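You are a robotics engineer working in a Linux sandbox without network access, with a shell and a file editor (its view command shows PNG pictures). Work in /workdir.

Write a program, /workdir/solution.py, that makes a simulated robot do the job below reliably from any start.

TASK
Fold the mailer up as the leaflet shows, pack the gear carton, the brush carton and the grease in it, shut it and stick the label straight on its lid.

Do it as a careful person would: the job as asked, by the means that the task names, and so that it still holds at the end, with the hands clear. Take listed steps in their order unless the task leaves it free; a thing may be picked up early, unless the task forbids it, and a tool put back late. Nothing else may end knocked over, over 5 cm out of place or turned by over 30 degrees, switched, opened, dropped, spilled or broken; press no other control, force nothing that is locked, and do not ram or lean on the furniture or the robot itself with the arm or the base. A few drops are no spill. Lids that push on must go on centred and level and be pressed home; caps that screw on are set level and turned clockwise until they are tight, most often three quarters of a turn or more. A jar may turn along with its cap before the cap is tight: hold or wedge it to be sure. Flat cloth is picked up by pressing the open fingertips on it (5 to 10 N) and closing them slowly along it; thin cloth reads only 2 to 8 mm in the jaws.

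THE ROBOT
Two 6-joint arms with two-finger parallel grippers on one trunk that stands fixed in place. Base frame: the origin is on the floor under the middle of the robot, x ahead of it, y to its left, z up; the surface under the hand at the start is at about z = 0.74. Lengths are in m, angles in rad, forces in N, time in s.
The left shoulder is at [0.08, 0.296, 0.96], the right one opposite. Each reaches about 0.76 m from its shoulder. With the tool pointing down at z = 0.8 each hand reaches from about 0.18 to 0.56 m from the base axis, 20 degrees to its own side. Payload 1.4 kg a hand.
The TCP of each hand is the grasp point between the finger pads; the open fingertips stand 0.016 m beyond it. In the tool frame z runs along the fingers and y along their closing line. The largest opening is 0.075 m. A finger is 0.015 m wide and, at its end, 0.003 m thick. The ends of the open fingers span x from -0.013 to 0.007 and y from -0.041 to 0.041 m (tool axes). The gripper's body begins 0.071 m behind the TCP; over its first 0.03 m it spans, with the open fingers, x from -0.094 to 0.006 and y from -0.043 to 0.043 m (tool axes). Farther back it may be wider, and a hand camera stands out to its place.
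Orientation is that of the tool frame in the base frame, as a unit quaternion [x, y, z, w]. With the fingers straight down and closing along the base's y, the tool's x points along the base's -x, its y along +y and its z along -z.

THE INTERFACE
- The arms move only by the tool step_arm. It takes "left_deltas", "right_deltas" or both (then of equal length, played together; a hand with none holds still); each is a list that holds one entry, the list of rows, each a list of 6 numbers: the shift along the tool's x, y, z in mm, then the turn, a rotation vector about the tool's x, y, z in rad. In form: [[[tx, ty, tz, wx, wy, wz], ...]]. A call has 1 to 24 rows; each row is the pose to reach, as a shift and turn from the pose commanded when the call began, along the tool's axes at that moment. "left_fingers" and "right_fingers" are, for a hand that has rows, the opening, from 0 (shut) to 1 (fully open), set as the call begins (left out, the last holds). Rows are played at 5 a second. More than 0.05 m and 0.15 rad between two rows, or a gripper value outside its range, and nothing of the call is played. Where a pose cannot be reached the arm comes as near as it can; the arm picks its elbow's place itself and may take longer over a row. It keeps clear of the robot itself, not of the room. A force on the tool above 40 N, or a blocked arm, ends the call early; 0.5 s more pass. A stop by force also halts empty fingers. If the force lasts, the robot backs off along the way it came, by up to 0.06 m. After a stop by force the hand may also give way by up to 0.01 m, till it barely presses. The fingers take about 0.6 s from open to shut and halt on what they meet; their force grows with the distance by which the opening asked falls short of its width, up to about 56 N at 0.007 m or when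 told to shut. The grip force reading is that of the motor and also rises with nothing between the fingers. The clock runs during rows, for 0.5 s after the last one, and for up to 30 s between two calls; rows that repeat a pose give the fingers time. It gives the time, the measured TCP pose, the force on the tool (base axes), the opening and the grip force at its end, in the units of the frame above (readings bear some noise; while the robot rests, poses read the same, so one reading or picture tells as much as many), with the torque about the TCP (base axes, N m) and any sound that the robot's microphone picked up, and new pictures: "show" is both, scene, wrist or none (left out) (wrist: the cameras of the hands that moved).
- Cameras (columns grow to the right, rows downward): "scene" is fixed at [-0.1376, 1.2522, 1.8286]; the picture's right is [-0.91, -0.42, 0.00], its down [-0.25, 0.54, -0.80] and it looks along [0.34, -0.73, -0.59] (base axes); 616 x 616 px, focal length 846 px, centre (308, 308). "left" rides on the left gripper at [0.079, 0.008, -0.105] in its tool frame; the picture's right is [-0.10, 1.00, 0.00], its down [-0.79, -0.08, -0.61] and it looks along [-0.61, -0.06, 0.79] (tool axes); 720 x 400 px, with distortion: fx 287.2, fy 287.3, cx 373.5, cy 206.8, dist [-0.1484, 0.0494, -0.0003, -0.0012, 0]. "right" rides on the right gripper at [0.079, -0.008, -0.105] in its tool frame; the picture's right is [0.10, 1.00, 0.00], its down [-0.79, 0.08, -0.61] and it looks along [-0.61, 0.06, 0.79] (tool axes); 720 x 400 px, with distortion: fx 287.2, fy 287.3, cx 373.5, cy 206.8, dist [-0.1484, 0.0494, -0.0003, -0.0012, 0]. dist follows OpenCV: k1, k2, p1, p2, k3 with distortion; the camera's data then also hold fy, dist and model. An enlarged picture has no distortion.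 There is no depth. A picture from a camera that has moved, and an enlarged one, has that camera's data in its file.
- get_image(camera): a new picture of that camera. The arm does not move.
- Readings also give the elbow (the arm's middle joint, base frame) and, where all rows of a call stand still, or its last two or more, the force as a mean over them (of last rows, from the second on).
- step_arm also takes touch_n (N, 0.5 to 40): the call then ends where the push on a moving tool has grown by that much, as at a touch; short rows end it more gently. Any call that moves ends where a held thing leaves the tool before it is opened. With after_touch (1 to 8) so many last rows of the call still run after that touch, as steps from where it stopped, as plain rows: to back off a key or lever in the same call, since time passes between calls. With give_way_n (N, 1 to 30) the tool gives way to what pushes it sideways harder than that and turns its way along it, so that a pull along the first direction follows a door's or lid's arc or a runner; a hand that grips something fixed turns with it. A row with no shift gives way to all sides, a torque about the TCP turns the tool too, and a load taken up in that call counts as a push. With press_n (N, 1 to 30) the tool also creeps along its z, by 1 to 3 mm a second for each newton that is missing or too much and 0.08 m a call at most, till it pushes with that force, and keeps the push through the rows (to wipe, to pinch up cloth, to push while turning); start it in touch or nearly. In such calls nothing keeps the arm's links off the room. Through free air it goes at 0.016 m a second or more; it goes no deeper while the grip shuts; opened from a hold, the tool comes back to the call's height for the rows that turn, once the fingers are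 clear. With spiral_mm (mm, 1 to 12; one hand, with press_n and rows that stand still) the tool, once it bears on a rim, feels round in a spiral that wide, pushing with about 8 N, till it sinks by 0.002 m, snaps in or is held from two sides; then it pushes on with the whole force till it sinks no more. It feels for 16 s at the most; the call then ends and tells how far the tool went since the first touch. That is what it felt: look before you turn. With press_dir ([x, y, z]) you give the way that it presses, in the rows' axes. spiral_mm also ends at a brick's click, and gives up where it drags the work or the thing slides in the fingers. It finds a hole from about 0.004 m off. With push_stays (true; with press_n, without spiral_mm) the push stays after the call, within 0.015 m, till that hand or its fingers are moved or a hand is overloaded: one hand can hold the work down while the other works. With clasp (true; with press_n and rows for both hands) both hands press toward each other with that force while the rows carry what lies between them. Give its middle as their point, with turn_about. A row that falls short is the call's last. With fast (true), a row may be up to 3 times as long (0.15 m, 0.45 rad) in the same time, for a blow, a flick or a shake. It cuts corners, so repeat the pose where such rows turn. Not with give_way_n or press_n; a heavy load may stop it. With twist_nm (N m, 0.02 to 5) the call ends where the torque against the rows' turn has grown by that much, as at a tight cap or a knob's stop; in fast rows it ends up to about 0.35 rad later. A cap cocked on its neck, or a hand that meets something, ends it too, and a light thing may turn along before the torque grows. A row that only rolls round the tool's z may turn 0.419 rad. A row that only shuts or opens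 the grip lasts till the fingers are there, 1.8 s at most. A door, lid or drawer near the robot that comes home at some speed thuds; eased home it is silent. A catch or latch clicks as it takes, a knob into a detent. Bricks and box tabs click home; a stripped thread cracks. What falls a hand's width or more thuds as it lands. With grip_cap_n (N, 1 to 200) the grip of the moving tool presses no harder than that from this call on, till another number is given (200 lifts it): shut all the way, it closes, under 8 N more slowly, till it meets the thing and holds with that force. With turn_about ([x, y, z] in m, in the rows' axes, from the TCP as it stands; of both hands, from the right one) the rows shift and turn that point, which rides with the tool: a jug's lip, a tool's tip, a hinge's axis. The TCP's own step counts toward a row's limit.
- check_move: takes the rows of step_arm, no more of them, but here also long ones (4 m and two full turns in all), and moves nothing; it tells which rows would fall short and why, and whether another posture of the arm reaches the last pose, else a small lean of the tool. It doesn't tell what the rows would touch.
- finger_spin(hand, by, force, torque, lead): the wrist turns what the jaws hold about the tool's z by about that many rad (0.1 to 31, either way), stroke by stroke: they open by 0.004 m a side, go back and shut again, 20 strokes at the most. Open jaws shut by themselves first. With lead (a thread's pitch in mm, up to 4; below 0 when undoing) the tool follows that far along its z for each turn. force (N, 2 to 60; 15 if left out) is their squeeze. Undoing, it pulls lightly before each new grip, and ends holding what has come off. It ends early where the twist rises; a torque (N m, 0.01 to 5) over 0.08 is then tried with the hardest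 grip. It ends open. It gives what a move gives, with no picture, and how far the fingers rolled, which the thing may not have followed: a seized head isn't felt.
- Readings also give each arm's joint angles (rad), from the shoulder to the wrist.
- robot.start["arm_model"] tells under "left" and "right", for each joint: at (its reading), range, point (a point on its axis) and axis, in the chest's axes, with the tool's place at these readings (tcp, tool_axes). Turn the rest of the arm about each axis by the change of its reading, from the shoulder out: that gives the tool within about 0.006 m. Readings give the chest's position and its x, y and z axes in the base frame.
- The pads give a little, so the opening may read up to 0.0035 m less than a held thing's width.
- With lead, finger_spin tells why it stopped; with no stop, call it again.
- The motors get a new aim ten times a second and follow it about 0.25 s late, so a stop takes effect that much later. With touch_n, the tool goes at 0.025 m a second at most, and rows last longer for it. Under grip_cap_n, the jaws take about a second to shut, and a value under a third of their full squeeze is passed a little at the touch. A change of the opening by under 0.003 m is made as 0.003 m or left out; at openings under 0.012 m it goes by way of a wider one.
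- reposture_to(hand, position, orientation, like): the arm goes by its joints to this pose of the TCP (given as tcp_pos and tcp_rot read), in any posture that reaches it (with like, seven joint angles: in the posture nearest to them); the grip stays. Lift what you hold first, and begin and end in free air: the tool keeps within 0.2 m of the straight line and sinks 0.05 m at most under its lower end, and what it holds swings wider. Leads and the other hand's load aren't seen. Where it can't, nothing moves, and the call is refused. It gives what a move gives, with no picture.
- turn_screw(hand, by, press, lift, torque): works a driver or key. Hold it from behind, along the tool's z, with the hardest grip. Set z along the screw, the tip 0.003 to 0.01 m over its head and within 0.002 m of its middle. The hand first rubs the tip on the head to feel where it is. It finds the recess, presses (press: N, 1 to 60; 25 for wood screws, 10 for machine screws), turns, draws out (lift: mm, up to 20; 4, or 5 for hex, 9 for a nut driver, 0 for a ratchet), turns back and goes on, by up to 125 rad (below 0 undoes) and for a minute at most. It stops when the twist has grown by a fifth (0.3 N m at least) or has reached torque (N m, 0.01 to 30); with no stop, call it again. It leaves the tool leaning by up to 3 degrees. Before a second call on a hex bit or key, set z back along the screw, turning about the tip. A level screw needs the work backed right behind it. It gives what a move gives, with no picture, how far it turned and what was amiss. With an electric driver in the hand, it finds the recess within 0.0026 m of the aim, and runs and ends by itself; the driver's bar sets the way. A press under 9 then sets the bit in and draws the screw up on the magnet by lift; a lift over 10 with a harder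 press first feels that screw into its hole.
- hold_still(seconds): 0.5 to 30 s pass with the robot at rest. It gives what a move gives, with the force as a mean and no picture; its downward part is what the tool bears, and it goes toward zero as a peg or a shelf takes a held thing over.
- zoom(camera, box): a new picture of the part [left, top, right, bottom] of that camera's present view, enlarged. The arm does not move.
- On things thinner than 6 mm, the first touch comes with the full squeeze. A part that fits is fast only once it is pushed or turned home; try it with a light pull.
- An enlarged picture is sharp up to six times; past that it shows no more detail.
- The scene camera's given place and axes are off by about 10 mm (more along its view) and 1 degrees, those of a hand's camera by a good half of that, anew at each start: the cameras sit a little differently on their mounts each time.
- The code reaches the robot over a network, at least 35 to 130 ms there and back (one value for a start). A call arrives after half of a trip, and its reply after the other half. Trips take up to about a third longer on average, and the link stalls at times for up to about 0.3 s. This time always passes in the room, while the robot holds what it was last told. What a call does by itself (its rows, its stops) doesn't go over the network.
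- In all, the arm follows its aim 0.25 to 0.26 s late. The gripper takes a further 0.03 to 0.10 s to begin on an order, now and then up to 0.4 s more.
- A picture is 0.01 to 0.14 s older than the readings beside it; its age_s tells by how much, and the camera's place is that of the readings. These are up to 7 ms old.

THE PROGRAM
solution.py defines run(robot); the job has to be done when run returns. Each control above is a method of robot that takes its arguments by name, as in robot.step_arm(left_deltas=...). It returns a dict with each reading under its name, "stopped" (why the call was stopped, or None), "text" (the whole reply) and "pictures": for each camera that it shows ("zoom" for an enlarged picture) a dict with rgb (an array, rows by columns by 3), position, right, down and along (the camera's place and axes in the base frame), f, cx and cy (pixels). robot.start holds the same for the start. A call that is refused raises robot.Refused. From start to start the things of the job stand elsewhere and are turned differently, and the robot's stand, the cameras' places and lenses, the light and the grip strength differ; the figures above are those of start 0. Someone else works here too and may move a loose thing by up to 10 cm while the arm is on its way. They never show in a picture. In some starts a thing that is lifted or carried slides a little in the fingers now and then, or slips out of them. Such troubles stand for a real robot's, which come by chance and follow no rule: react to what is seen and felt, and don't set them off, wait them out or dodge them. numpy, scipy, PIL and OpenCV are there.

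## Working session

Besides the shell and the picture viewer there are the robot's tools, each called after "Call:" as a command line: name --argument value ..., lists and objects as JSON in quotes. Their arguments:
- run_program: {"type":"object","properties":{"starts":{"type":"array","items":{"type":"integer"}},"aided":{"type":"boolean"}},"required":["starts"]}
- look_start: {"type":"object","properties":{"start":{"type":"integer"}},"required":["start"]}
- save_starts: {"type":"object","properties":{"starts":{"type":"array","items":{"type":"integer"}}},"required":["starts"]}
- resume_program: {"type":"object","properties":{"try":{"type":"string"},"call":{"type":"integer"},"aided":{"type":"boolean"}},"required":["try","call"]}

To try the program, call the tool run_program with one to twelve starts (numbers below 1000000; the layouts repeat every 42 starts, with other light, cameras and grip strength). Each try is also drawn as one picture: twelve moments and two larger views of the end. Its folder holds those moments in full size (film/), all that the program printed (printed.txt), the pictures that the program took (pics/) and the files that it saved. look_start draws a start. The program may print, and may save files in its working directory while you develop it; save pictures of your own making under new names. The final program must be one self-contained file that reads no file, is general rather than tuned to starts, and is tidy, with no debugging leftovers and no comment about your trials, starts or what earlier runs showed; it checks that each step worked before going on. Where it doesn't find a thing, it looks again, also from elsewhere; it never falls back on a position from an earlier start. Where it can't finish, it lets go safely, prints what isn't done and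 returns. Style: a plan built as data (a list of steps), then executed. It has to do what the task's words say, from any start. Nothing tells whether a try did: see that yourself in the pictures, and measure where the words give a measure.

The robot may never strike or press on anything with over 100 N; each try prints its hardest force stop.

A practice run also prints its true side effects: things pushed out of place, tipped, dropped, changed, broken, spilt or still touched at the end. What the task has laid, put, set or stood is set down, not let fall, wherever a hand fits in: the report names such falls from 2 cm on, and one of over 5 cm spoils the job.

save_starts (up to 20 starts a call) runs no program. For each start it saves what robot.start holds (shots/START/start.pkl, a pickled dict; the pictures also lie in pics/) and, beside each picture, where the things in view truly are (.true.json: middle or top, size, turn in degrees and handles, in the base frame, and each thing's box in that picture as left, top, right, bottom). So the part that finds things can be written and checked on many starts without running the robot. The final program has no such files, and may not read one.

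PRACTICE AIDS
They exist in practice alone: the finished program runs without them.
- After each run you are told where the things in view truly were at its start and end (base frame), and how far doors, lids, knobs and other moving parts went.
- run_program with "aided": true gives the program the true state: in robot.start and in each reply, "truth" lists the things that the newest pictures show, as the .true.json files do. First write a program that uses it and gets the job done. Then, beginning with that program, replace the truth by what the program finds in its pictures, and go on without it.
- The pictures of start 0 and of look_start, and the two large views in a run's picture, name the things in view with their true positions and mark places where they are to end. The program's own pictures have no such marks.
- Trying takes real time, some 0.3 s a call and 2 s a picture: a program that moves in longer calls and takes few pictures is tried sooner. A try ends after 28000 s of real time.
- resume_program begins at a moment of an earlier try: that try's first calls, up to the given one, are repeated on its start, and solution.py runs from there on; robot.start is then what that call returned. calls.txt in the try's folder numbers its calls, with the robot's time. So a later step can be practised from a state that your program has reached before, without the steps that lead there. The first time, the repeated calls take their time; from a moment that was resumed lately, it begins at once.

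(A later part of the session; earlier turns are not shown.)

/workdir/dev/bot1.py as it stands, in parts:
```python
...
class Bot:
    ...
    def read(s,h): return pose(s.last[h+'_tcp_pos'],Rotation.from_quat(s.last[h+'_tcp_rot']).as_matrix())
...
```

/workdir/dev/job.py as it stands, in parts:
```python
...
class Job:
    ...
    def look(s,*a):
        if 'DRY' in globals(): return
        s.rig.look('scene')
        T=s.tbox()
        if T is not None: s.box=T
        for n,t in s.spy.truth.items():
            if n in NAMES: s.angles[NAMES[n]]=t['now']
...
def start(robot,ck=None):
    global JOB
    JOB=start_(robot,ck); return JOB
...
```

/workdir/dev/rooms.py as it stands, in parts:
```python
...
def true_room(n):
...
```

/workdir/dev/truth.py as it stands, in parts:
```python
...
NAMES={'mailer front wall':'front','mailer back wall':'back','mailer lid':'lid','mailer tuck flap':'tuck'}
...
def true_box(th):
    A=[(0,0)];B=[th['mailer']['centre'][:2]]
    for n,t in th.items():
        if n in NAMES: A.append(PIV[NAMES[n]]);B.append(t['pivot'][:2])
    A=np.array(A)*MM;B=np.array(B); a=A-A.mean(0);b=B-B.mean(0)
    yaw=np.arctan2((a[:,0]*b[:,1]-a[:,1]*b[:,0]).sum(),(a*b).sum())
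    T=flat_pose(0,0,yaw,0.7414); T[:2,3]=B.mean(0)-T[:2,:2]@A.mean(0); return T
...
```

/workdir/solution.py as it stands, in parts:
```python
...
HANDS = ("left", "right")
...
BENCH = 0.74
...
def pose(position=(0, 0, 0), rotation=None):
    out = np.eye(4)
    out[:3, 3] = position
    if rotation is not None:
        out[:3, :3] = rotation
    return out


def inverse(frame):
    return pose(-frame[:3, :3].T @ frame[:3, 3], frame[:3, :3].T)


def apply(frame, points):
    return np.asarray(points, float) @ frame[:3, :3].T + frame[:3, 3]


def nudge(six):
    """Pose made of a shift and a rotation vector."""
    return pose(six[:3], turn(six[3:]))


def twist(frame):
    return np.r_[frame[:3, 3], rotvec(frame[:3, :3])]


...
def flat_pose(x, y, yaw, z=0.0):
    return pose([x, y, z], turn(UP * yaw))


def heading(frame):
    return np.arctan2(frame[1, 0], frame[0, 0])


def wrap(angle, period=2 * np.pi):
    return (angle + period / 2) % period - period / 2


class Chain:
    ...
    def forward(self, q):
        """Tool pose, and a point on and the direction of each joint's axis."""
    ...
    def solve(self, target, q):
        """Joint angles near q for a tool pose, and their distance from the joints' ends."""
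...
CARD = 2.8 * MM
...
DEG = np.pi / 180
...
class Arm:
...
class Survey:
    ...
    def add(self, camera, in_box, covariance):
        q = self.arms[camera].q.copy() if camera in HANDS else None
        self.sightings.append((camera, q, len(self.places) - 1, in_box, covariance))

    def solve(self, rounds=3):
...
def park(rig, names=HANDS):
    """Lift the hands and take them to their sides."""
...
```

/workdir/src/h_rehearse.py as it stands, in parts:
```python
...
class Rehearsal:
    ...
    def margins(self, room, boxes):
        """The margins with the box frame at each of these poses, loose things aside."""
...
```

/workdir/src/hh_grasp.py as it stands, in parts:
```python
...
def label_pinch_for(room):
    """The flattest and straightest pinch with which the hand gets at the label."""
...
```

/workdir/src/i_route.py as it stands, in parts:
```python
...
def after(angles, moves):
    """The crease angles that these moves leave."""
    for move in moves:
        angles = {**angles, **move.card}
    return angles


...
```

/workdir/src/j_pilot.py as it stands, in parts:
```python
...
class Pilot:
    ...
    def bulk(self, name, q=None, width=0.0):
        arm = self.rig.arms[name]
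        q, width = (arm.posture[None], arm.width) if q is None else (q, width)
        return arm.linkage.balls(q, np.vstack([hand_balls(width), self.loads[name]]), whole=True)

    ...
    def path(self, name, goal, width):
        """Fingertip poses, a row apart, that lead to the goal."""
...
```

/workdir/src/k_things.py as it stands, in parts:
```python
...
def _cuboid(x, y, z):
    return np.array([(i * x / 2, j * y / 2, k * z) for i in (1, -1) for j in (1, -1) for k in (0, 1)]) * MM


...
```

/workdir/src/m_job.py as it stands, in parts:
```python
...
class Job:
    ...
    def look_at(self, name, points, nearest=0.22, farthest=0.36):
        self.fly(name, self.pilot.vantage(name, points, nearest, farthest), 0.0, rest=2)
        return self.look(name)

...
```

```bash
cd /workdir; cat dev/lib.py dev/truth.py dev/harness.py dev/job.py dev/dry.py dev/build.sh dev/rooms.py dev/l.sh dev/last.sh dev/mont.py; ls runs | tail -5; ls runs/058_start25; cat shots/0/pics/*scene.true.json | head -c 5000
```

```text
import os; os.environ['OMP_NUM_THREADS']='1'; os.environ['OPENBLAS_NUM_THREADS']='1'
import json,pickle,glob,sys
sys.path.insert(0,'/workdir/dev')
from mont import mont
for f in sorted(glob.glob('/workdir/src/*.py')): exec(compile(open(f).read(),f,'exec'))
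exec(open('/workdir/dev/truth.py').read())

import json,pickle,os
np.set_printoptions(precision=2,suppress=True,linewidth=200)
def true_things(s):
    th={}
    for c in ['scene','left','right']:
        for t in json.load(open(f'/workdir/shots/{s%42}/pics/000_{c}.true.json'))['things']: th[t['name']]=t
    return th
NAMES={'mailer front wall':'front','mailer back wall':'back','mailer lid':'lid','mailer tuck flap':'tuck'}
for s_ in('left','right'):
    for a_,b_ in(('front ear',)*2,('back ear',)*2,('outer wall','outer'),('wall top','top'),('inner wall','inner'),('lid wing','wing')): NAMES[f'mailer {s_} {a_}']=f'{s_} {b_}'
PIV={'front':(0,-56.5),'back':(0,56.5),'lid':(0,114.5),'tuck':(0,224.2)}
for g_,s_ in((1,'right'),(-1,'left')):
    for n_,p_ in {'front ear':(90,-86.2),'back ear':(90,86.15),'outer':(93.2,0),'top':(151.3,0),'inner':(158.1,0),'wing':(82.2,167.7)}.items(): PIV[s_+' '+n_]=(g_*p_[0],p_[1])
def true_box(th):
    A=[(0,0)];B=[th['mailer']['centre'][:2]]
    for n,t in th.items():
        if n in NAMES: A.append(PIV[NAMES[n]]);B.append(t['pivot'][:2])
    A=np.array(A)*MM;B=np.array(B); a=A-A.mean(0);b=B-B.mean(0)
    yaw=np.arctan2((a[:,0]*b[:,1]-a[:,1]*b[:,0]).sum(),(a*b).sum())
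    T=flat_pose(0,0,yaw,0.7414); T[:2,3]=B.mean(0)-T[:2,:2]@A.mean(0); return T
def draw_rim(view,frame,S=2):
    im=cv2.resize(view.rgb[...,::-1],None,fx=S,fy=S,interpolation=cv2.INTER_CUBIC)
    for p in view.project(RIM_POINTS,frame):
        if np.isfinite(p).all() and abs(p).max()<3000: cv2.circle(im,tuple(np.round(((p+.5)*S-.5)*16).astype(int)),12,(255,0,255),-1,cv2.LINE_AA,4)
    return im


import sys,types,hashlib
def register():
    for nm in ('<run_path>','__main__','builtins_sol'):
        if nm=='__main__' and __name__=='__main__': continue
        m=types.ModuleType(nm); m.__dict__.update(globals()); sys.modules[nm]=m
class Spy:
    def __init__(s,robot,n=0):
        s._r=robot; s.n=n; s.start=robot.start; s.Refused=robot.Refused; s.truth={}; s.log=[]; s.seen(robot.start)
    def seen(s,r):
        s.now={t['name']:t for t in r.get('truth',[])}; s.truth.update(s.now); s.t=r.get('t',getattr(s,'t',0))
    def __getattr__(s,name):
        def call(**kw):
            r=getattr(s._r,name)(**kw); s.n+=1; s.seen(r)
            s.log.append((s.n,name,{k:v for k,v in r.items() if k not in('pictures','text','truth')},{k:v for k,v in s.now.items()}))
            if r.get('stopped'): say('   !!',s.n,r['stopped'][:60])
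            for line in r['text'].split('\n'):
                if 'sound' in line or 'heard' in line or 'click' in line or 'thud' in line or 'reach' in line: say('   >>',s.n,line[:150])
            return r
        return call
    def __reduce__(s): return (type(None),())
    def angles(s,*names):
        a={NAMES[k]:t['now'] for k,t in s.now.items() if k in NAMES}
        return ' '.join(f"{''.join(w[0] for w in k.split()) if ' ' in k else k}={v:.0f}" for k,v in a.items() if (k in names if names else abs(v)>1.5))
def say(*a):
    with open('log.txt','a') as f: print(*a,file=f)
def save(tag,spy,state):
    register(); pickle.dump(state,open(f'ck_{spy.n}.pkl','wb')); say(f'## ck {tag} call {spy.n} t {spy.t}')
def load(path):
    register(); return pickle.load(open(path,'rb'))
def begin(robot):
    """calibrated rig, cached per start"""
    spy=Spy(robot); rig=Rig(spy)
    key='/workdir/dev/cache/'+hashlib.md5(np.array(robot.start['pictures']['scene']['position']).tobytes()).hexdigest()[:8]+'.pkl'
    if os.path.exists(key):
        survey=load(key)
        for h in HANDS: rig.arms[h].mount=survey.arms[h].mount; rig.arms[h].set_errors(survey.arms[h].errors); rig.arms[h].resync()
        survey.arms=rig.arms; park(rig)
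    else:
        survey=first_survey(rig); park(rig); sight_blank(rig,survey,'scene'); survey.solve()
        if getattr(robot,'fake',0)==1: return spy,rig,survey
        for h in HANDS: calibrate(rig,survey,h,12); park(rig,[h])
        register(); pickle.dump(survey,open('cache_'+os.path.basename(key),'wb'))
    return spy,rig,survey
def scene_zoom(rig,survey,centre,size):
    v=View(rig.robot.start['pictures']['scene']) if not hasattr(survey,'sv') else survey.sv
    uv=v.project(np.array([centre]),survey.scene)[0]; h=v.f[0]*size/2/np.linalg.norm(survey.scene[:3,3]-centre)
    h=max(h,52); uv=np.clip(uv,h,616-h)
    return rig.zoom('scene',[uv[0]-h,uv[1]-h,uv[0]+h,uv[1]+h])
def axes(facing,pitch=0,roll=0):
    """pitch: tips towards facing; roll: tips towards the left of facing"""
    return turn(UP*facing*DEG)@np.diag([-1.,1,-1])@turn([-roll*DEG,0,0])@turn([0,-pitch*DEG,0])
class Lab:
    def __init__(s,robot):
        s.spy,s.rig,s.survey=begin(robot); s.B=s.survey.blank(); s.L,s.R=s.rig.arms['left'],s.rig.arms['right']
    def at(s,x,y,z,facing,pitch=0,roll=0,off=0,ox=0):
        return s.B@pose(np.array([x,y,z])*MM-[0,0,CARD/2],axes(facing+90,pitch,roll))@pose([-ox*MM,-off*MM,0])
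    def F(s,*f): return s.B[:3,:3]@np.array(f,float)
    def loc(s,a,off=0,ox=0): return apply(inverse(s.B),apply(a.tip,[ox*MM,off*MM,0]))*1e3+[0,0,1.4]
    def rep(s,tag,a,off=0,ox=0): say(tag,s.loc(a,off,ox).round(1),'w',round(a.width*1e3,1),'F',(s.B[:3,:3].T@a.force).round(1),s.spy.angles(),'| box',s.drift())
    def drift(s):
        if 'mailer' not in s.spy.now: return None
        T=inverse(s.B)@true_box(s.spy.now); return np.r_[T[:2,3]*1e3,heading(T)/DEG].round(1)
    def relook(s,cam):
        s.survey.new_place(s.B); ok=sight_blank(s.rig,s.survey,cam); s.survey.solve(); s.B=s.survey.blank(); say('relook',ok,s.drift())
import re

class Job:
    def __init__(s,robot):
        s.spy,s.rig,s.survey=begin(robot); s.box=s.survey.blank(); s.angles={n:0.0 for n in CREASES}
        s.gauge=s.box@inverse(true_box(s.spy.truth)); s.grip=None; s.held={}
    def tbox(s):
        th=s.spy.now
        if 'mailer' not in th: return None
        keep={n:t for n,t in th.items() if n=='mailer' or NAMES.get(n) in('front','back','left outer','right outer')}
        if len(keep)<3: 
            T=flat_pose(*th['mailer']['centre'][:2],th['mailer']['yaw']*DEG,0.7414)
        else: T=true_box(keep)
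        T=s.gauge@T; T[2,3]=BENCH+CARD/2; return T
    def look(s,*a):
        if 'DRY' in globals(): return
        s.rig.look('scene')
        T=s.tbox()
        if T is not None: s.box=T
        for n,t in s.spy.truth.items():
            if n in NAMES: s.angles[NAMES[n]]=t['now']
    def rep(s,tag,*hands):
        out=[tag]
        if 'DRY' in globals(): return say(tag,DRY.report())
        for h in hands:
            a=s.rig.arms[h]; out+=[h[0].upper(),(apply(inverse(s.box),a.tip[:3,3])*1e3+[0,0,1.4]).round().astype(int),'m',(s.box[:3,:3].T@(a.aim-a.tip)[:3,3]*1e3).round().astype(int),'F',(s.box[:3,:3].T@a.force).round(1),'w',round(a.width*1e3,1),round(s.rig.reply[h+'_gripper_force'])]
        out+=['raw',[round(np.linalg.norm(s.rig.reply[h+'_force'])) for h in HANDS]]
        T=s.tbox()
        if T is not None:
            D=inverse(s.box)@T; m=s.spy.now['mailer']; out+=['| box',np.r_[D[:2,3]*1e3,heading(D)/DEG].round().astype(int),round(m['centre'][2]*1e3-741),m.get('tilt')]
        say(re.sub(r'\[ +','[',re.sub(' +',' ',' '.join(map(str,out)))),s.spy.angles())
    def sync(s):
        if 'DRY' in globals(): return
        for n,t in s.spy.truth.items():
            if n in NAMES: s.angles[NAMES[n]]=t['now']
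    def shot(s,size=0.4,z=0.05): scene_zoom(s.rig,s.survey,apply(s.box,[0,0,z]),size)
    def ck(s,tag):
        s.sync()
        r=s.rig.robot; rp=s.rig.reply; s.rig.robot=None; s.rig.reply=None; n=s.spy.n; s.n=n; s.view0=s.__dict__.get('view0') 
        register(); pickle.dump(s,open(f'ck_{tag}.pkl','wb')); s.rig.robot=r; s.rig.reply=rp; say(f'## ck {tag} call {n} t {s.spy.t}')
def start(robot,ck=None):
    global JOB
    JOB=start_(robot,ck); return JOB
def start_(robot,ck):
    if getattr(robot,'fake',0)==2 or robot.start['t']>0:
        job=load(ck); job.spy=Spy(robot,job.n); job.rig.robot=job.spy; job.rig.reply=robot.start
        if getattr(robot,'fake',0)==2: robot.adopt(job.rig)
        else:
            for h,a in job.rig.arms.items(): assert np.abs(a.read[:3,3]-robot.start[h+'_tcp_pos']).max()<0.002,'wrong call'
            for l in open(os.path.dirname(ck)+'/calls.txt'):
                if abs(float(l.split()[1])-robot.start['t'])<0.06 and (int(l.split()[0])<=job.n or job.spy.n<int(l.split()[0])-4): job.spy.n=int(l.split()[0])
        return job
    job=Job(robot); job.survey.sv=View(robot.start['pictures']['scene']); return job
def boxpose(x,y,yaw): return flat_pose(x,y,(yaw-90)*DEG,BENCH+CARD/2)
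def carry(job,A,W,rise=6):
    job.rig.move({A:[raised(job.box@job.grip,rise),raised(W@job.grip,rise),W@job.grip]},0.012); job.box=W; job.rep('moved',A)
def peek(job,*cams):
    for c in cams: job.rig.look(c); job.sync(); job.rep('seen '+c)
"""kinematic dry run: python3 dev/dry.py START | python3 dev/dry.py START CKFILE"""
import os,sys; os.environ['OMP_NUM_THREADS']='1'; os.environ['OPENBLAS_NUM_THREADS']='1'
os.makedirs('/tmp/dry',exist_ok=True); os.chdir('/tmp/dry')
if os.path.exists('log.txt'): os.remove('log.txt')
import runpy,pickle,numpy as np
G=runpy.run_path('/workdir/solution.py'); G=G['run'].__globals__
from scipy.spatial.transform import Rotation
exec(open('/workdir/dev/coll.py').read(),G); CX,CZ=pickle.load(open('/workdir/dev/coll3.pkl','rb'))
def box_gaps(job,h,tip,width):
    pts=G['apply'](tip,np.vstack([G['finger_points'](width)[::3],G['apply'](G['inverse'](G['TIP']),G['HC'][-129:])])); out={'bench':pts[G['apply'](G['inverse'](tip),pts)[:,2]<-0.025,2].min()-0.74}
    for n,t in THINGS.items():
        p=G['apply'](G['inverse'](G['flat_pose'](*t['centre'][:2],t['yaw']*np.pi/180,t['centre'][2])),pts); out[n]=np.linalg.norm((np.abs(p)-np.array(t['size'])/2).clip(0),axis=1).min()-0.005
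    for n,F in G['panel_frames'](job.angles).items():
        p=G['apply'](G['inverse'](job.box@F),pts)*1e3; o=np.array(G['PANELS'][n][3],np.float32)
        p=p[(np.abs(p[:,2])<15)&(p[:,:2]>o.min(0)-15).all(1)&(p[:,:2]<o.max(0)+15).all(1)]
        if len(p): out[n]=min(np.hypot(max(0,-G['cv2'].pointPolygonTest(o,(float(a),float(b)),True)),c) for a,b,c in p)/1e3-0.0014
    return out
THINGS={n:t for n,t in G['true_things'](int(sys.argv[1])).items() if n in('label feeder','gear carton','brush carton','grease')}
class Fake:
    fake=1
    class Refused(Exception): pass
    def __init__(s,n):
        s.start=pickle.load(open(f'/workdir/shots/{n}/start.pkl','rb')); s.start['truth']=list(G['true_things'](n).values())
        s.r={k:v for k,v in s.start.items() if k!='pictures'}; s.r['text']=''; s.r['pictures']={}
        s.arms={h:G['Arm'](h,s.start) for h in G['HANDS']}; s.T={h:a.read for h,a in s.arms.items()}; s.q={h:a.q for h,a in s.arms.items()}; s.calls=0; s.pics=0
        if len(sys.argv)>2:
            s.fake=2
    def adopt(s,rig):
        for h,a in rig.arms.items(): s.T[h]=a.command; s.q[h]=a.q_command; s.put(h)
    mins={}; aims={'left':[],'right':[]}
    def low(s,k,v): s.mins[k]=min(s.mins.get(k,9),v)
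    def report(s):
        t=' '.join(f"{k}={v*1e3-(15 if ':' in k else 0):.0f}" for k,v in s.mins.items() if v<0.025); s.mins={}; return t
    def put(s,h):
        s.r[h+'_tcp_pos']=s.T[h][:3,3].tolist(); s.r[h+'_tcp_rot']=Rotation.from_matrix(s.T[h][:3,:3]).as_quat().tolist(); s.r[h+'_joint angles']=np.insert(s.q[h],2,0).tolist()
    def step_arm(s,**k):
        s.calls+=1; Q={h:[] for h in s.T}
        for h in s.T:
            if h+'_deltas' in k:
                rows=np.array(k[h+'_deltas'][0]); assert len(rows)<=24; T0=s.T[h]
                for d in rows:
                    T=T0@G['nudge'](d*[1e-3,1e-3,1e-3,1,1,1]); e=G['twist'](G['inverse'](s.T[h])@T)
                    assert np.linalg.norm(e[:3])<0.05 and np.linalg.norm(e[3:])<0.15,e
                    s.T[h]=T; s.q[h],m=s.arms[h].chain.solve(T,s.q[h]); Q[h].append(s.q[h]); s.low('joint '+h[0],m/10)
                s.put(h)
                if h+'_fingers' in k: s.r[h+'_gripper_width']=k[h+'_fingers']*0.075 if 'grip_cap_n' not in k else {35:0.034,200:k[h+'_fingers']*0.075}.get(k['grip_cap_n'],0.002)
        s.r['t']+=len(rows)*0.2+0.5
        for i in range(len(rows)):
            c={h:G['cloud'](s.arms[h].chain,Q[h][i] if Q[h] else s.q[h],CX) for h in s.T}; s.low('arms',G['arm_gap'](*c.values()))
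            for h in s.T: s.low('body '+h[0],G['body_gap'](c[h],CZ))
        job=G.get('JOB')
        if job:
            for h in s.T:
                a=job.rig.arms[h]
                for q in s.aims[h]:
                    for n,g in box_gaps(job,h,a.tip_at(q),s.r[h+'_gripper_width']).items(): s.low(h[0].upper()+':'+n,g+0.015)
                s.aims[h]=[]
                if Q[h]: s.T0,s.q0=s.T[h],s.q[h]; s.q[h]=a.q_aim+a.lead*0; s.T[h]=a.chain.forward(s.q[h])[0]; s.put(h); s.T[h],s.q[h]=s.T0,s.q0
        return dict(s.r)
    def hold_still(s,**k): return dict(s.r)
    def get_image(s,camera): s.pics+=1; return dict(text='',pictures={camera:s.start['pictures'][camera]},truth=s.start['truth'])
    def zoom(s,camera,box): s.pics+=1; return dict(text='',pictures={'zoom':s.start['pictures'][camera]},truth=s.start['truth'])
_order=G['Arm'].order
def order(a,q,push): Fake.aims[a.name].append(q); return _order(a,q,push)
G['Arm'].order=order
f=Fake(int(sys.argv[1])); G['DRY']=f
try: G['run'](f)
finally: print(open('log.txt').read())
print('dry ok: calls',f.calls,'pics',f.pics,'t',round(f.r['t']))
#!/bin/bash
cd /workdir; mkdir -p dev/cache; for f in runs/*/cache_*.pkl; do [ -f $f ] && mv $f dev/cache/${f##*cache_}; done
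cat src/*.py dev/truth.py dev/harness.py dev/job.py $1 > solution.py; python3 -m py_compile solution.py
exec(open('/workdir/dev/lib.py').read()); import time
LEAF=pickle.load(open('/workdir/dev/leaf.pkl','rb'))
SIZES={'gear carton':(0.056,0.04,0.02),'brush carton':(0.05,0.034,0.018),'grease':(0.042,0.042,0.02)}
def true_room(n):
    st=pickle.load(open(f'/workdir/shots/{n}/start.pkl','rb')); th=true_things(n); room=Room({h:Arm(h,st) for h in HANDS}); a,d,lo,hi,cnt,ea,ex=LEAF[n%42]
    if n%42==13: a,d=-2*DEG,0.655
    room.edge=ex if cnt>100 else 0.19 if d>0.63 else 0.14
    room.leaflet=Thing(flat_pose(0,0,a,BENCH)@pose([d+0.075,0.03,0]),(0.15,0.56,0.3))
    T=lambda t:flat_pose(*t['centre'][:2],t['yaw']*DEG,BENCH)
    room.items={k:Thing(T(th[k]),s) for k,s in SIZES.items()}
    l=th['label']; label=T(l)@pose([0,-0.04,0.0752]); room.feeder=Thing(T(l)@pose([0,0.0425,0]),(0.12,0.118,0.075))
    if 'label feeder' in th: assert np.abs(room.feeder.frame[:2,3]-th['label feeder']['centre'][:2]).max()<0.003,n
    return room,true_box(th),label
#!/bin/bash
cd /workdir; d=$(ls -d runs/* | tail -1); tail -${1:-30} $d/log.txt | sed -E 's/ (rfe|lfe|lbe|rbe)=(8[5-9]|9[0-3])//g; s/ (lo|ro|front|back)=(89|90)//g; s/ (lt|rt)=8[0-3]//g; s/ (li|ri)=9[6-9]//g; s/raw \[[0-9, ]*\] //' | cut -c1-200
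#!/bin/bash
# show log of newest run (or given number) and montage its pictures
cd /workdir; d=$(ls -d runs/${1:-*}* | tail -1); echo $d; cat $d/log.txt | tail -${2:-80}; tail -5 $d/printed.txt
rm -f v/m1.png; f=$(ls $d/pics/*.png | grep -v 000_ | tail -${3:-6}); [ -n "$f" ] && python3 dev/mont.py v/m1.png 2 ${4:-0.8} $f
import sys,cv2,numpy as np
def mont(files,out,cols,scale=1.0,labels=None):
    ims=[cv2.imread(f) if isinstance(f,str) else f for f in files]
    h=max(i.shape[0] for i in ims); w=max(i.shape[1] for i in ims)
    rows=(len(ims)+cols-1)//cols
    M=np.zeros((rows*h,cols*w,3),np.uint8)
    for k,i in enumerate(ims):
        i=i.copy()
        if labels: cv2.putText(i,str(labels[k]),(5,25),0,0.8,(0,255,255),2)
        M[(k//cols)*h:(k//cols)*h+i.shape[0],(k%cols)*w:(k%cols)*w+i.shape[1]]=i
    if scale!=1: M=cv2.resize(M,None,fx=scale,fy=scale,interpolation=cv2.INTER_AREA if scale<1 else cv2.INTER_CUBIC)
    cv2.imwrite(out,M)
if __name__=='__main__':
    mont(sys.argv[4:],sys.argv[1],int(sys.argv[2]),float(sys.argv[3]),[f.split('/')[-1][:-4] if 'shots' not in f else f.split('/')[1] for f in sys.argv[4:]])
054_start25
055_start25
056_start25
057_start25
058_start25
calls.txt
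ck_laid.pkl
film
film.png
log.txt
pics
printed.txt
solution.py
{"time_s": 0.0, "things": [{"name": "mailer", "centre": [0.377, 0.004, 0.741], "size": [0.186, 0.113, 0.003], "yaw": -104.0, "tilt": 0, "foot_top_z": [0.74, 0.743], "box": [276, 304, 377, 371]}, {"name": "gear carton", "centre": [0.301, 0.287, 0.75], "size": [0.056, 0.04, 0.02], "yaw": -97.0, "tilt": 0, "foot_top_z": [0.74, 0.76], "box": [285, 417, 321, 452]}, {"name": "mailer inside", "top": [0.381, 0.003, 0.743], "size": [0.142, 0.086], "yaw": -104.0}, {"name": "brush carton", "centre": [0.638, 0.302, 0.749], "size": [0.05, 0.034, 0.018], "yaw": 142.0, "tilt": 0, "foot_top_z": [0.74, 0.758], "box": [124, 372, 150, 400]}, {"name": "grease", "centre": [0.419, 0.329, 0.75], "size": [0.042, 0.042, 0.02], "yaw": 54.0, "tilt": 0, "foot_top_z": [0.74, 0.76], "box": [220, 418, 244, 442]}, {"name": "label", "centre": [0.46, -0.302, 0.815], "size": [0.056, 0.08, 0.0], "yaw": -61.0, "tilt": 0, "foot_top_z": [0.815, 0.816], "box": [330, 222, 342, 231]}, {"name": "mailer right outer wall", "centre": [0.347, -0.114, 0.741], "moves": "turns", "axis": [-0.97, 0.24, 0.0], "pivot": [0.354, -0.086, 0.741], "now": -0.0, "shut_open": [90.0, 0.0], "box": [333, 291, 393, 324]}, {"name": "mailer right front ear", "centre": [0.267, -0.086, 0.741], "handles": [[0.266, -0.106, 0.741]], "moves": "turns", "axis": [-0.97, 0.24, 0.0], "pivot": [0.271, -0.062, 0.741], "now": -0.0, "shut_open": [90.0, 0.0], "box": [377, 314, 405, 335]}, {"name": "mailer right wall top", "centre": [0.339, -0.146, 0.741], "moves": "turns", "axis": [-0.97, 0.24, 0.0], "pivot": [0.34, -0.142, 0.741], "now": 0.0, "shut_open": [90.0, 0.0], "box": [351, 290, 393, 310]}, {"name": "mailer right inner wall", "centre": [0.331, -0.177, 0.741], "handles": [[0.326, -0.197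, 0.741]], "moves": "turns", "axis": [-0.97, 0.24, 0.0], "pivot": [0.338, -0.149, 0.741], "now": 0.0, "shut_open": [90.0, 0.0], "box": [353, 280, 406, 309]}, {"name": "mailer left front ear", "centre": [0.323, 0.136, 0.741], "handles": [[0.332, 0.154, 0.741]], "moves": "turns", "axis": [0.97, -0.24, 0.0], "pivot": [0.315, 0.113, 0.741], "now": -0.0, "shut_open": [90.0, 0.0], "box": [308, 370, 345, 393]}, {"name": "mailer right back ear", "centre": [0.43, -0.127, 0.741], "handles": [[0.422, -0.146, 0.741]], "moves": "turns", "axis": [-0.97, 0.24, 0.0], "pivot": [0.439, -0.104, 0.741], "now": 0.0, "shut_open": [90.0, 0.0], "box": [324, 286, 344, 304]}, {"name": "mailer front wall", "centre": [0.294, 0.025, 0.741], "moves": "turns", "axis": [0.24, 0.97, 0.0], "pivot": [0.322, 0.018, 0.741], "now": 0.0, "shut_open": [90.0, 0.0], "box": [322, 325, 399, 383]}, {"name": "mailer left inner wall", "centre": [0.423, 0.185, 0.741], "handles": [[0.428, 0.206, 0.741]], "moves": "turns", "axis": [0.97, -0.24, 0.0], "pivot": [0.416, 0.158, 0.741], "now": 0.0, "shut_open": [90.0, 0.0], "box": [238, 364, 299, 403]}, {"name": "mailer left wall top", "centre": [0.415, 0.155, 0.741], "moves": "turns", "axis": [0.97, -0.24, 0.0], "pivot": [0.414, 0.151, 0.741], "now": 0.0, "shut_open": [90.0, 0.0], "box": [256, 362, 301, 387]}, {"name": "mailer back wall", "centre": [0.46, -0.017, 0.741], "moves": "turns", "axis": [-0.24, -0.97, 0.0], "pivot": [0.432, -0.009, 0.741], "now": -0.0, "shut_open": [90.0, 0.0], "box": [256, 300, 332, 346]}]}
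```

```bash
cd /workdir; mkdir -p old/dev_v1; cp dev/harness.py dev/job.py dev/dry.py dev/build.sh old/dev_v1/
cat > dev/harness.py <<'EOF'

import sys,types,time,io,traceback
SINGLES=['FLOOR_PIN','FLAP_PIN','WALL_PINCH','TUCK_PINCH','BACKSTOP','CLASP','NO_PUSH','NO_LOAD']
def _singles(): return {**{n:globals()[n] for n in SINGLES},'B0':BRIDGES[0],'B1':BRIDGES[1]}
class Pk(pickle.Pickler):
    def persistent_id(s,o):
        if isinstance(o,Spy): return 'spy'
        if isinstance(o,(type,types.FunctionType)) and globals().get(o.__name__) is o: return 'g:'+o.__name__
        for n,v in s.singles.items():
            if v is o: return n
class Upk(pickle.Unpickler):
    def persistent_load(s,k): return globals().get('SPY') if k=='spy' else globals()[k[2:]] if k[:2]=='g:' else _singles()[k]
def dump(o,path):
    with open(path,'wb') as f: p=Pk(f); p.singles=_singles(); p.dump(o)
def load(path): return Upk(open(path,'rb')).load()
def say(*a):
    with open('log.txt','a') as f: print(*a,file=f)
def short(k): return ''.join(w[0] for w in k.split()) if ' ' in k else k
def fmt(v,d=0): return '['+' '.join(f'{x:.{d}f}' for x in v)+']'
class Spy:
    def __init__(s,robot,n=0):
        s._r=robot; s.n=n; s.start=robot.start; s.Refused=robot.Refused; s.truth={}; s.pics=0; s.seen(robot.start)
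    def seen(s,r):
        s.now={t['name']:t for t in r.get('truth',[])}; s.truth.update(s.now); s.t=r.get('t',getattr(s,'t',0))
    def __getattr__(s,name):
        def call(**kw):
            r=getattr(s._r,name)(**kw); s.n+=1; s.seen(r); s.pics+=name in('zoom','get_image')
            if r.get('stopped'): say('   !!',s.n,r['stopped'][:90])
            for line in r['text'].split('\n'):
                if 'sound' in line or 'heard' in line or 'click' in line or 'thud' in line or 'reach' in line: say('   >>',s.n,line[:120])
            return r
        return call
    def angles(s): return {NAMES[k]:t['now'] for k,t in s.truth.items() if k in NAMES}
def tbox(job,th=None):
    th=SPY.truth if th is None else th
    if 'mailer' not in th: return None
    keep={n:t for n,t in SPY.now.items() if n=='mailer' or NAMES.get(n) in('front','back','left outer','right outer')}
    T=true_box(keep) if len(keep)>=3 and 'mailer' in keep else flat_pose(*th['mailer']['centre'][:2],th['mailer']['yaw']*DEG,0.7414)
    T=getattr(job,'gauge',np.eye(4))@T; T[2,3]=BENCH+CARD/2; return T
def pos(T): return fmt([T[0,3]*1e3,T[1,3]*1e3,wrap(heading(T)+np.pi/2)/DEG])
def off(A,B): D=inverse(A)@B; return fmt(np.r_[D[:2,3]*1e3,heading(D)/DEG],1)
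def wrap_method(cls,name,before=None,after=None):
    old=getattr(cls,name)
    def new(s,*a,**k):
        if before: before(s,*a,**k)
        r=old(s,*a,**k)
        if after: after(s,r,*a,**k)
        return r
    setattr(cls,name,new)
def tag_view(rig,view,*a,**k): view.call=SPY.n; view.truth=dict(SPY.now)
wrap_method(Rig,'look',after=tag_view); wrap_method(Rig,'zoom',after=tag_view)
EXPECT={}
def angle_text(a,ref=None):
    return ' '.join(f'{short(k)}={v:.0f}' for k,v in a.items() if abs(v-EXPECT.get(k,0))>1.5)
def log_verify(job,name,move,tip,push):
    if 'DRY' in globals(): return
    a=job.rig.arms[name]; B=job.room.box; t=''
    if SPY.now:
        now={NAMES[k]:v['now'] for k,v in SPY.now.items() if k in NAMES}; t=angle_text(now); EXPECT.update({k:v for k,v in now.items() if abs(v-EXPECT.get(k,0))>1.5})
        if 'mailer' in SPY.now: t+=' box'+off(B,tbox(job))+(f" tilt {SPY.now['mailer'].get('tilt')}" if SPY.now['mailer'].get('tilt') else '')
    say('     .',SPY.n,name[0].upper(),fmt(apply(inverse(B),a.tip[:3,3])*1e3+[0,0,1.4]),'m'+fmt(B[:3,:3].T@(a.aim-a.tip)[:3,3]*1e3),'F'+fmt(B[:3,:3].T@a.force),f'w{a.width*1e3:.1f}',t)
wrap_method(Job,'verify',before=log_verify)
def record(job,kind,views,**more):
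    if 'DRY' in globals(): return
    rec=dict(kind=kind,n=SPY.n,views=[dict(call=v.call,camera=v.camera,frame=v.frame,truth=v.truth) for v in views],box=job.room.box,angles=dict(job.room.angles),
        balls={h:job.pilot.bulk(h)[0] for h in HANDS},tips={h:a.tip for h,a in job.rig.arms.items()},widths={h:a.width for h,a in job.rig.arms.items()},
        tbox=tbox(job),tangles=SPY.angles(),gauge=getattr(job,'gauge',None),holders=job.holders,phase=PHASE[0],items={k:v.frame for k,v in job.room.items.items()},label=job.room.label,**more)
    with open('records.pkl','ab') as f: pickle.dump(rec,f)
PHASE=['']
REAL={n:getattr(Job,n,None) for n in('measure','check_packed','study_label')}
def measure(job,views,creases):
    if 'DRY' in globals(): return
    record(job,'measure',views,creases=list(creases)); before=job.room.box
    if REAL['measure'] and MODE!='stub':
        t0=time.process_time(); REAL['measure'](job,views,creases); text=f'{time.process_time()-t0:.1f}s '
        if SPY.truth:
            ta=SPY.angles(); text+='err'+off(tbox(job),job.room.box)+' '+' '.join(f'{short(k)}={v:.0f}({ta[k]:.0f})' for k,v in job.room.angles.items() if k in ta and (abs(v-ta[k])>3 or k in creases))
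        else: text+=' '.join(f'{short(k)}={v:.0f}' for k,v in job.room.angles.items() if k in creases)
    else:
        job.room.box=tbox(job); job.room.angles={**job.room.angles,**SPY.angles()}; text=' '.join(f'{short(k)}={job.room.angles[k]:.0f}' for k in creases)
    say('   measure',[v.call for v in views],pos(job.room.box),'moved'+off(before,job.room.box),text)
Job.measure=measure
if not REAL['check_packed']:
    def check_packed(job,item):
        pts=apply(job.room.box,_cuboid(160,100,20)); record(job,'packed',[job.look_at(PACKER,pts,0.2,0.3),job.zoom(pts)],item=item); job.packed.add(item)
        t=SPY.truth.get(item)
        if t: say('   packed',item,fmt(apply(inverse(tbox(job)),apply(job.gauge,t['centre']))*1e3),t.get('tilt'))
    Job.check_packed=check_packed
if not REAL['study_label']:
    def study_label(job):
        tip=job.rig.arms[LABELLER].tip; record(job,'label',[job.look(LABELLER),job.zoom(tip[:3,3]+_cuboid(150,150,0))]); say('   label',SPY.truth.get('label'))
    Job.study_label=study_label
def describe(grip): return f"{grip.cast.worker[0].upper()}{grip.cast.side:+d} {type(grip.hold).__name__ if grip.hold else '-'}"
def log_route(f,r):
    say(f'   route {time.process_time()-f.t0:.1f}s from',pos(f.job.room.box))
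    for ph,st in list(zip(f.plan,f.stops))[:ROUTE_LINES[0]]: say('       ',ph.title[:30].ljust(30),describe(st.grip),pos(st.box),f'{st.rehearsal.margins(f.job.room,st.box[None])[0]*1e3:.0f}',[describe(l.grip)+f' {len(l.boxes)}' for l in st.legs] or '')
    ROUTE_LINES[0]=3
ROUTE_LINES=[20]
wrap_method(Foreman,'route',before=lambda f:setattr(f,'t0',time.process_time()),after=log_route)
def checkpoint(f):
    title=f.plan[0].title
    if title!=PHASE[0]:
        PHASE[0]=title; say(f'## {title} | call {SPY.n} t {SPY.t:.0f} pics {SPY.pics} cpu {time.process_time():.0f} real {time.time()-T0:.0f}')
        if STOP_AT and title.startswith(STOP_AT): raise KeyboardInterrupt
        if 'DRY' not in globals() and SAVE:
            for st in f.stops:
                for r in [st.rehearsal]+[l.rehearsal for l in st.legs]: r.fields={}
            rp=f.job.rig.reply; f.job.rig.reply=None; dump((f.job,f.stops,len(f.plan),SPY.n,SPY.truth),f'ck_{SPY.n}.pkl'); f.job.rig.reply=rp
wrap_method(Foreman,'arrive',before=checkpoint)
wrap_method(Job,'take',before=lambda j,g:g!=j.grip and g.hold and say('  take',describe(g),SPY.n))
wrap_method(Job,'carry',before=lambda j,l:say('  carry to',pos(l.boxes[-1]),SPY.n))
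wrap_method(Job,'set_aside',before=lambda j,n,*a:say('  set aside',n,SPY.n),after=lambda j,r,n,*a:say('  put at',pos(j.room.items[n].frame)))
wrap_method(Job,'let_go',before=lambda j:say('  let go',SPY.n))
def log_notice(j,r,name,view):
    t=view.truth.get(name); T=j.room.label@pose([0,0.04,0]) if name=='label' and r else j.room.items[name].frame if r else None
    say('   notice',name,view.call,r and pos(T),off(j.gauge@flat_pose(*t['centre'][:2],t['yaw']*DEG),T) if r and t and hasattr(j,'gauge') else '')
wrap_method(Job,'notice',after=log_notice)
for c_ in(Fold,Pack,Stick): wrap_method(c_,'perform',before=lambda s,j,g,a:say('  do',getattr(getattr(s,'script',None),'__name__',getattr(s,'item','label')),getattr(s,'fixed','') or '',describe(g),'try',a,SPY.n))
_print=print
def print(*a,**k):
    if 'file' not in k: say('!!!!',*a)
    _print(*a,**k)
_get_ready=get_ready
def get_ready(job):
    if RESUME: return
    _get_ready(job)
    if SPY.truth: job.gauge=job.room.box@inverse(true_box(SPY.truth)); say('gauge',off(true_box(SPY.truth),job.room.box))
    r=job.room; say('edge',round(r.edge,3),'leaflet',pos(r.leaflet.frame),r.leaflet.size.round(2),'pinch',label_pinch_for(r))
_run=run; _Job=Job; _Foreman=Foreman; RESUME=None; STOP_AT=None; SAVE=True; MODE='stub'; CK=None
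def run(robot):
    global SPY,T0,RESUME
    SPY=Spy(robot); T0=time.time()
    if robot.start['t']>0:
        job,stops,count,SPY.n,truth=RESUME=load(CK); SPY.truth={**truth,**SPY.truth}; job.rig.reply=robot.start
        for h,a in job.rig.arms.items(): assert np.abs(a.read[:3,3]-robot.start[h+'_tcp_pos']).max()<0.002 or 'text' in robot.start,'wrong call'
        _Job.__new__=staticmethod(lambda cls,*a:job); _Job.__init__=lambda s,r:None
        def init(s,job,plan): s.job,s.plan,s.stops=job,list(plan)[-count:],(stops if KEEP_ROUTE else [])
        _Foreman.__init__=init
    try: _run(SPY)
    except KeyboardInterrupt: pass
    except Exception: say(traceback.format_exc()); raise
    finally: say(f'## end call {SPY.n} t {SPY.t:.0f} pics {SPY.pics} cpu {time.process_time():.0f} real {time.time()-T0:.0f}')
KEEP_ROUTE=True
EOF
cat > dev/build.sh <<'EOF'
#!/bin/bash
# usage: dev/build.sh ['python settings']
cd /workdir; cat src/*.py dev/truth.py dev/harness.py > solution.py; echo "$1" >> solution.py; python3 -m py_compile solution.py
EOF
cat > dev/dry.py <<'EOF'
"""kinematic dry run: python3 dev/dry.py START"""
import os,sys; os.environ['OMP_NUM_THREADS']='1'; os.environ['OPENBLAS_NUM_THREADS']='1'
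N=int(sys.argv[1]); os.makedirs(f'/tmp/dry/{N}',exist_ok=True); os.chdir(f'/tmp/dry/{N}')
if os.path.exists('log.txt'): os.remove('log.txt')
exec(open('/workdir/dev/rooms.py').read())
exec(compile(open('/workdir/dev/harness.py').read(),'harness','exec'))
ROOM,BLANK,LABEL=true_room(N)
class Fake:
    class Refused(Exception): pass
    def __init__(s,n):
        s.start=pickle.load(open(f'/workdir/shots/{n}/start.pkl','rb'))
        s.r={k:v for k,v in s.start.items() if k!='pictures'}; s.r['text']=''; s.r['pictures']={}; s.r['stopped']=None
        s.arms={h:Arm(h,s.start) for h in HANDS}; s.T={h:a.read for h,a in s.arms.items()}; s.q={h:a.q for h,a in s.arms.items()}
    def step_arm(s,**k):
        for h in s.T:
            if h+'_deltas' in k:
                rows=np.array(k[h+'_deltas'][0]); assert len(rows)<=24; T0=s.T[h]
                for d in rows:
                    T=T0@nudge(d*[1e-3,1e-3,1e-3,1,1,1]); e=twist(inverse(s.T[h])@T)
                    assert np.linalg.norm(e[:3])<0.05 and np.linalg.norm(e[3:])<0.15,e
                    s.T[h]=T; s.q[h],m=s.arms[h].chain.solve(T,s.q[h])
                    if m<0.02: say('   joint margin',h,m)
                a=JOB.rig.arms[h]; T=a.chain.forward(a.q_aim)[0]
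                s.r[h+'_tcp_pos']=T[:3,3].tolist(); s.r[h+'_tcp_rot']=Rotation.from_matrix(T[:3,:3]).as_quat().tolist(); s.r[h+'_joint angles']=np.insert(a.q_aim,2,0).tolist()
                if h+'_fingers' in k: s.r[h+'_gripper_width']=k[h+'_fingers']*0.075
        s.r['t']+=len(rows)*0.2+0.6
        return dict(s.r)
    def hold_still(s,seconds): s.r['t']+=seconds; return dict(s.r)
    def get_image(s,camera): return dict(text='',pictures={camera:s.start['pictures'][camera]})
    def zoom(s,camera,box): return dict(text='',pictures={'zoom':s.start['pictures'][camera]})
DRY=1
def _get_ready(job):
    global JOB; JOB=job; r=job.room; r.box=BLANK; r.edge,r.leaflet,r.items,r.feeder,r.label=ROOM.edge,ROOM.leaflet,dict(ROOM.items),ROOM.feeder,LABEL
    for h in HANDS: job.park(h)
Job.notice=lambda j,n,v:True
Job.verify=lambda *a:None
def cp(job,item): job.look_at(PACKER,apply(job.room.box,_cuboid(160,100,20)),0.2,0.3); job.packed.add(item)
Job.check_packed=cp
Job.study_label=lambda j:None
if len(sys.argv)>2: exec(sys.argv[2])
run(Fake(N))
EOF
time python3 dev/dry.py 25; cat /tmp/dry/25/log.txt
```

```text
edge 0.241 leaflet [749 183 102] [0.15 0.56 0.3 ] pinch Pinch(cast=Cast(worker='right', side=1), slope=40, skew=0)
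## loosen the creases | call 2 t 5 pics 0 cpu 2 real 1
   route 43.1s from [378 29 -8]
        loosen the creases             R+1 Bridge [358 9 29] 24 ['L-1 Bridge 6']
        raise the front wall           R+1 Pin [358 9 29] 18 
        raise the back wall            L-1 Pin [358 9 29] 28 
        turn in the right ears         R+1 WallPinch [358 69 -8] 21 ['R+1 WallPinch 6']
        turn in the left ears          L-1 WallPinch [398 9 22] 24 ['L-1 WallPinch 5']
        roll and lock the left wall    L-1 WallPinch [378 -31 -1] 38 ['L-1 WallPinch 4']
        roll and lock the right wall   R+1 WallPinch [378 -31 -1] 24 
        pack the three items           L-1 - [338 -51 22] 23 ['L-1 WallPinch 4']
        turn in the lid's right wing   R+1 TuckPinch [378 -11 7] 46 ['L-1 WallPinch 3']
        turn in the lid's left wing    L-1 TuckPinch [378 -11 7] 22 
        lower the lid                  L-1 - [378 -11 7] 54 
        tuck the flap in               L-1 Backstop [378 -11 7] 42 
        press the lid home             L-1 - [378 -11 7] 67 
        stick the label on             R+1 - [378 -11 7] 36 
  take L-1 Bridge 2
  carry to [358 9 29] 11
  take R+1 Bridge 17
  do loosen_moves  R+1 Bridge try 0 30
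## raise the front wall | call 44 t 82 pics 10 cpu 48 real 47
  take R+1 Pin 44
  do front_moves  R+1 Pin try 0 54
## raise the back wall | call 67 t 119 pics 15 cpu 49 real 48
  take L-1 Pin 67
  do back_moves  L-1 Pin try 0 79
## turn in the right ears | call 91 t 171 pics 20 cpu 50 real 50
  take R+1 WallPinch 91
  carry to [358 69 -8] 100
  do ear_moves {'end': 'front'} R+1 WallPinch try 0 108
  do ear_moves {'end': 'back'} R+1 WallPinch try 0 118
## turn in the left ears | call 129 t 255 pics 31 cpu 53 real 53
  take L-1 WallPinch 129
  carry to [398 9 22] 141
  do ear_moves {'end': 'front'} L-1 WallPinch try 0 147
  do ear_moves {'end': 'back'} L-1 WallPinch try 0 156
## roll and lock the left wall | call 168 t 339 pics 42 cpu 56 real 55
  carry to [378 -31 -1] 168
  do raise_side_moves  L-1 WallPinch try 0 177
  do lock_side_moves  L-1 WallPinch try 0 191
## roll and lock the right wall | call 231 t 447 pics 51 cpu 58 real 58
  take R+1 WallPinch 231
  do raise_side_moves  R+1 WallPinch try 0 249
  do lock_side_moves  R+1 WallPinch try 0 262
## pack the three items | call 302 t 564 pics 62 cpu 61 real 61
  take L-1 WallPinch 302
  carry to [338 -51 22] 316
  do gear carton  L-1 - try 0 329
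  do brush carton  L-1 - try 0 347
  do grease  L-1 - try 0 364
## turn in the lid's right wing | call 380 t 742 pics 73 cpu 67 real 67
  take L-1 WallPinch 380
  carry to [378 -11 7] 388
  take R+1 TuckPinch 398
  do wing_moves  R+1 TuckPinch try 0 412
## turn in the lid's left wing | call 421 t 817 pics 86 cpu 69 real 69
  take L-1 TuckPinch 421
  do wing_moves  L-1 TuckPinch try 0 435
  do bend_tuck_moves  L-1 TuckPinch try 0 444
## lower the lid | call 453 t 872 pics 97 cpu 71 real 71
  do lower_lid_moves  L-1 - try 0 456
## tuck the flap in | call 465 t 898 pics 99 cpu 72 real 73
  take L-1 Backstop 465
  do curl_tuck_moves  L-1 Backstop try 0 471
  do tuck_in_moves  L-1 Backstop try 0 482
## press the lid home | call 493 t 951 pics 107 cpu 75 real 75
  do press_lid_moves  L-1 - try 0 494
## stick the label on | call 503 t 971 pics 109 cpu 75 real 76
  do label  R+1 - try 0 503
  let go 548
## end call 550 t 1067 pics 114 cpu 78 real 78
real	1m19.735s
user	1m16.288s
sys	0m1.901s
```

```bash
cd /workdir; dev/build.sh; cp -r src old/bak2; nohup sh -c 'for n in $(seq 0 41); do nice python3 dev/dry.py $n > /tmp/dry/out_$n.txt 2>&1; done' >/dev/null 2>&1 &
```

```text
(no output)
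```

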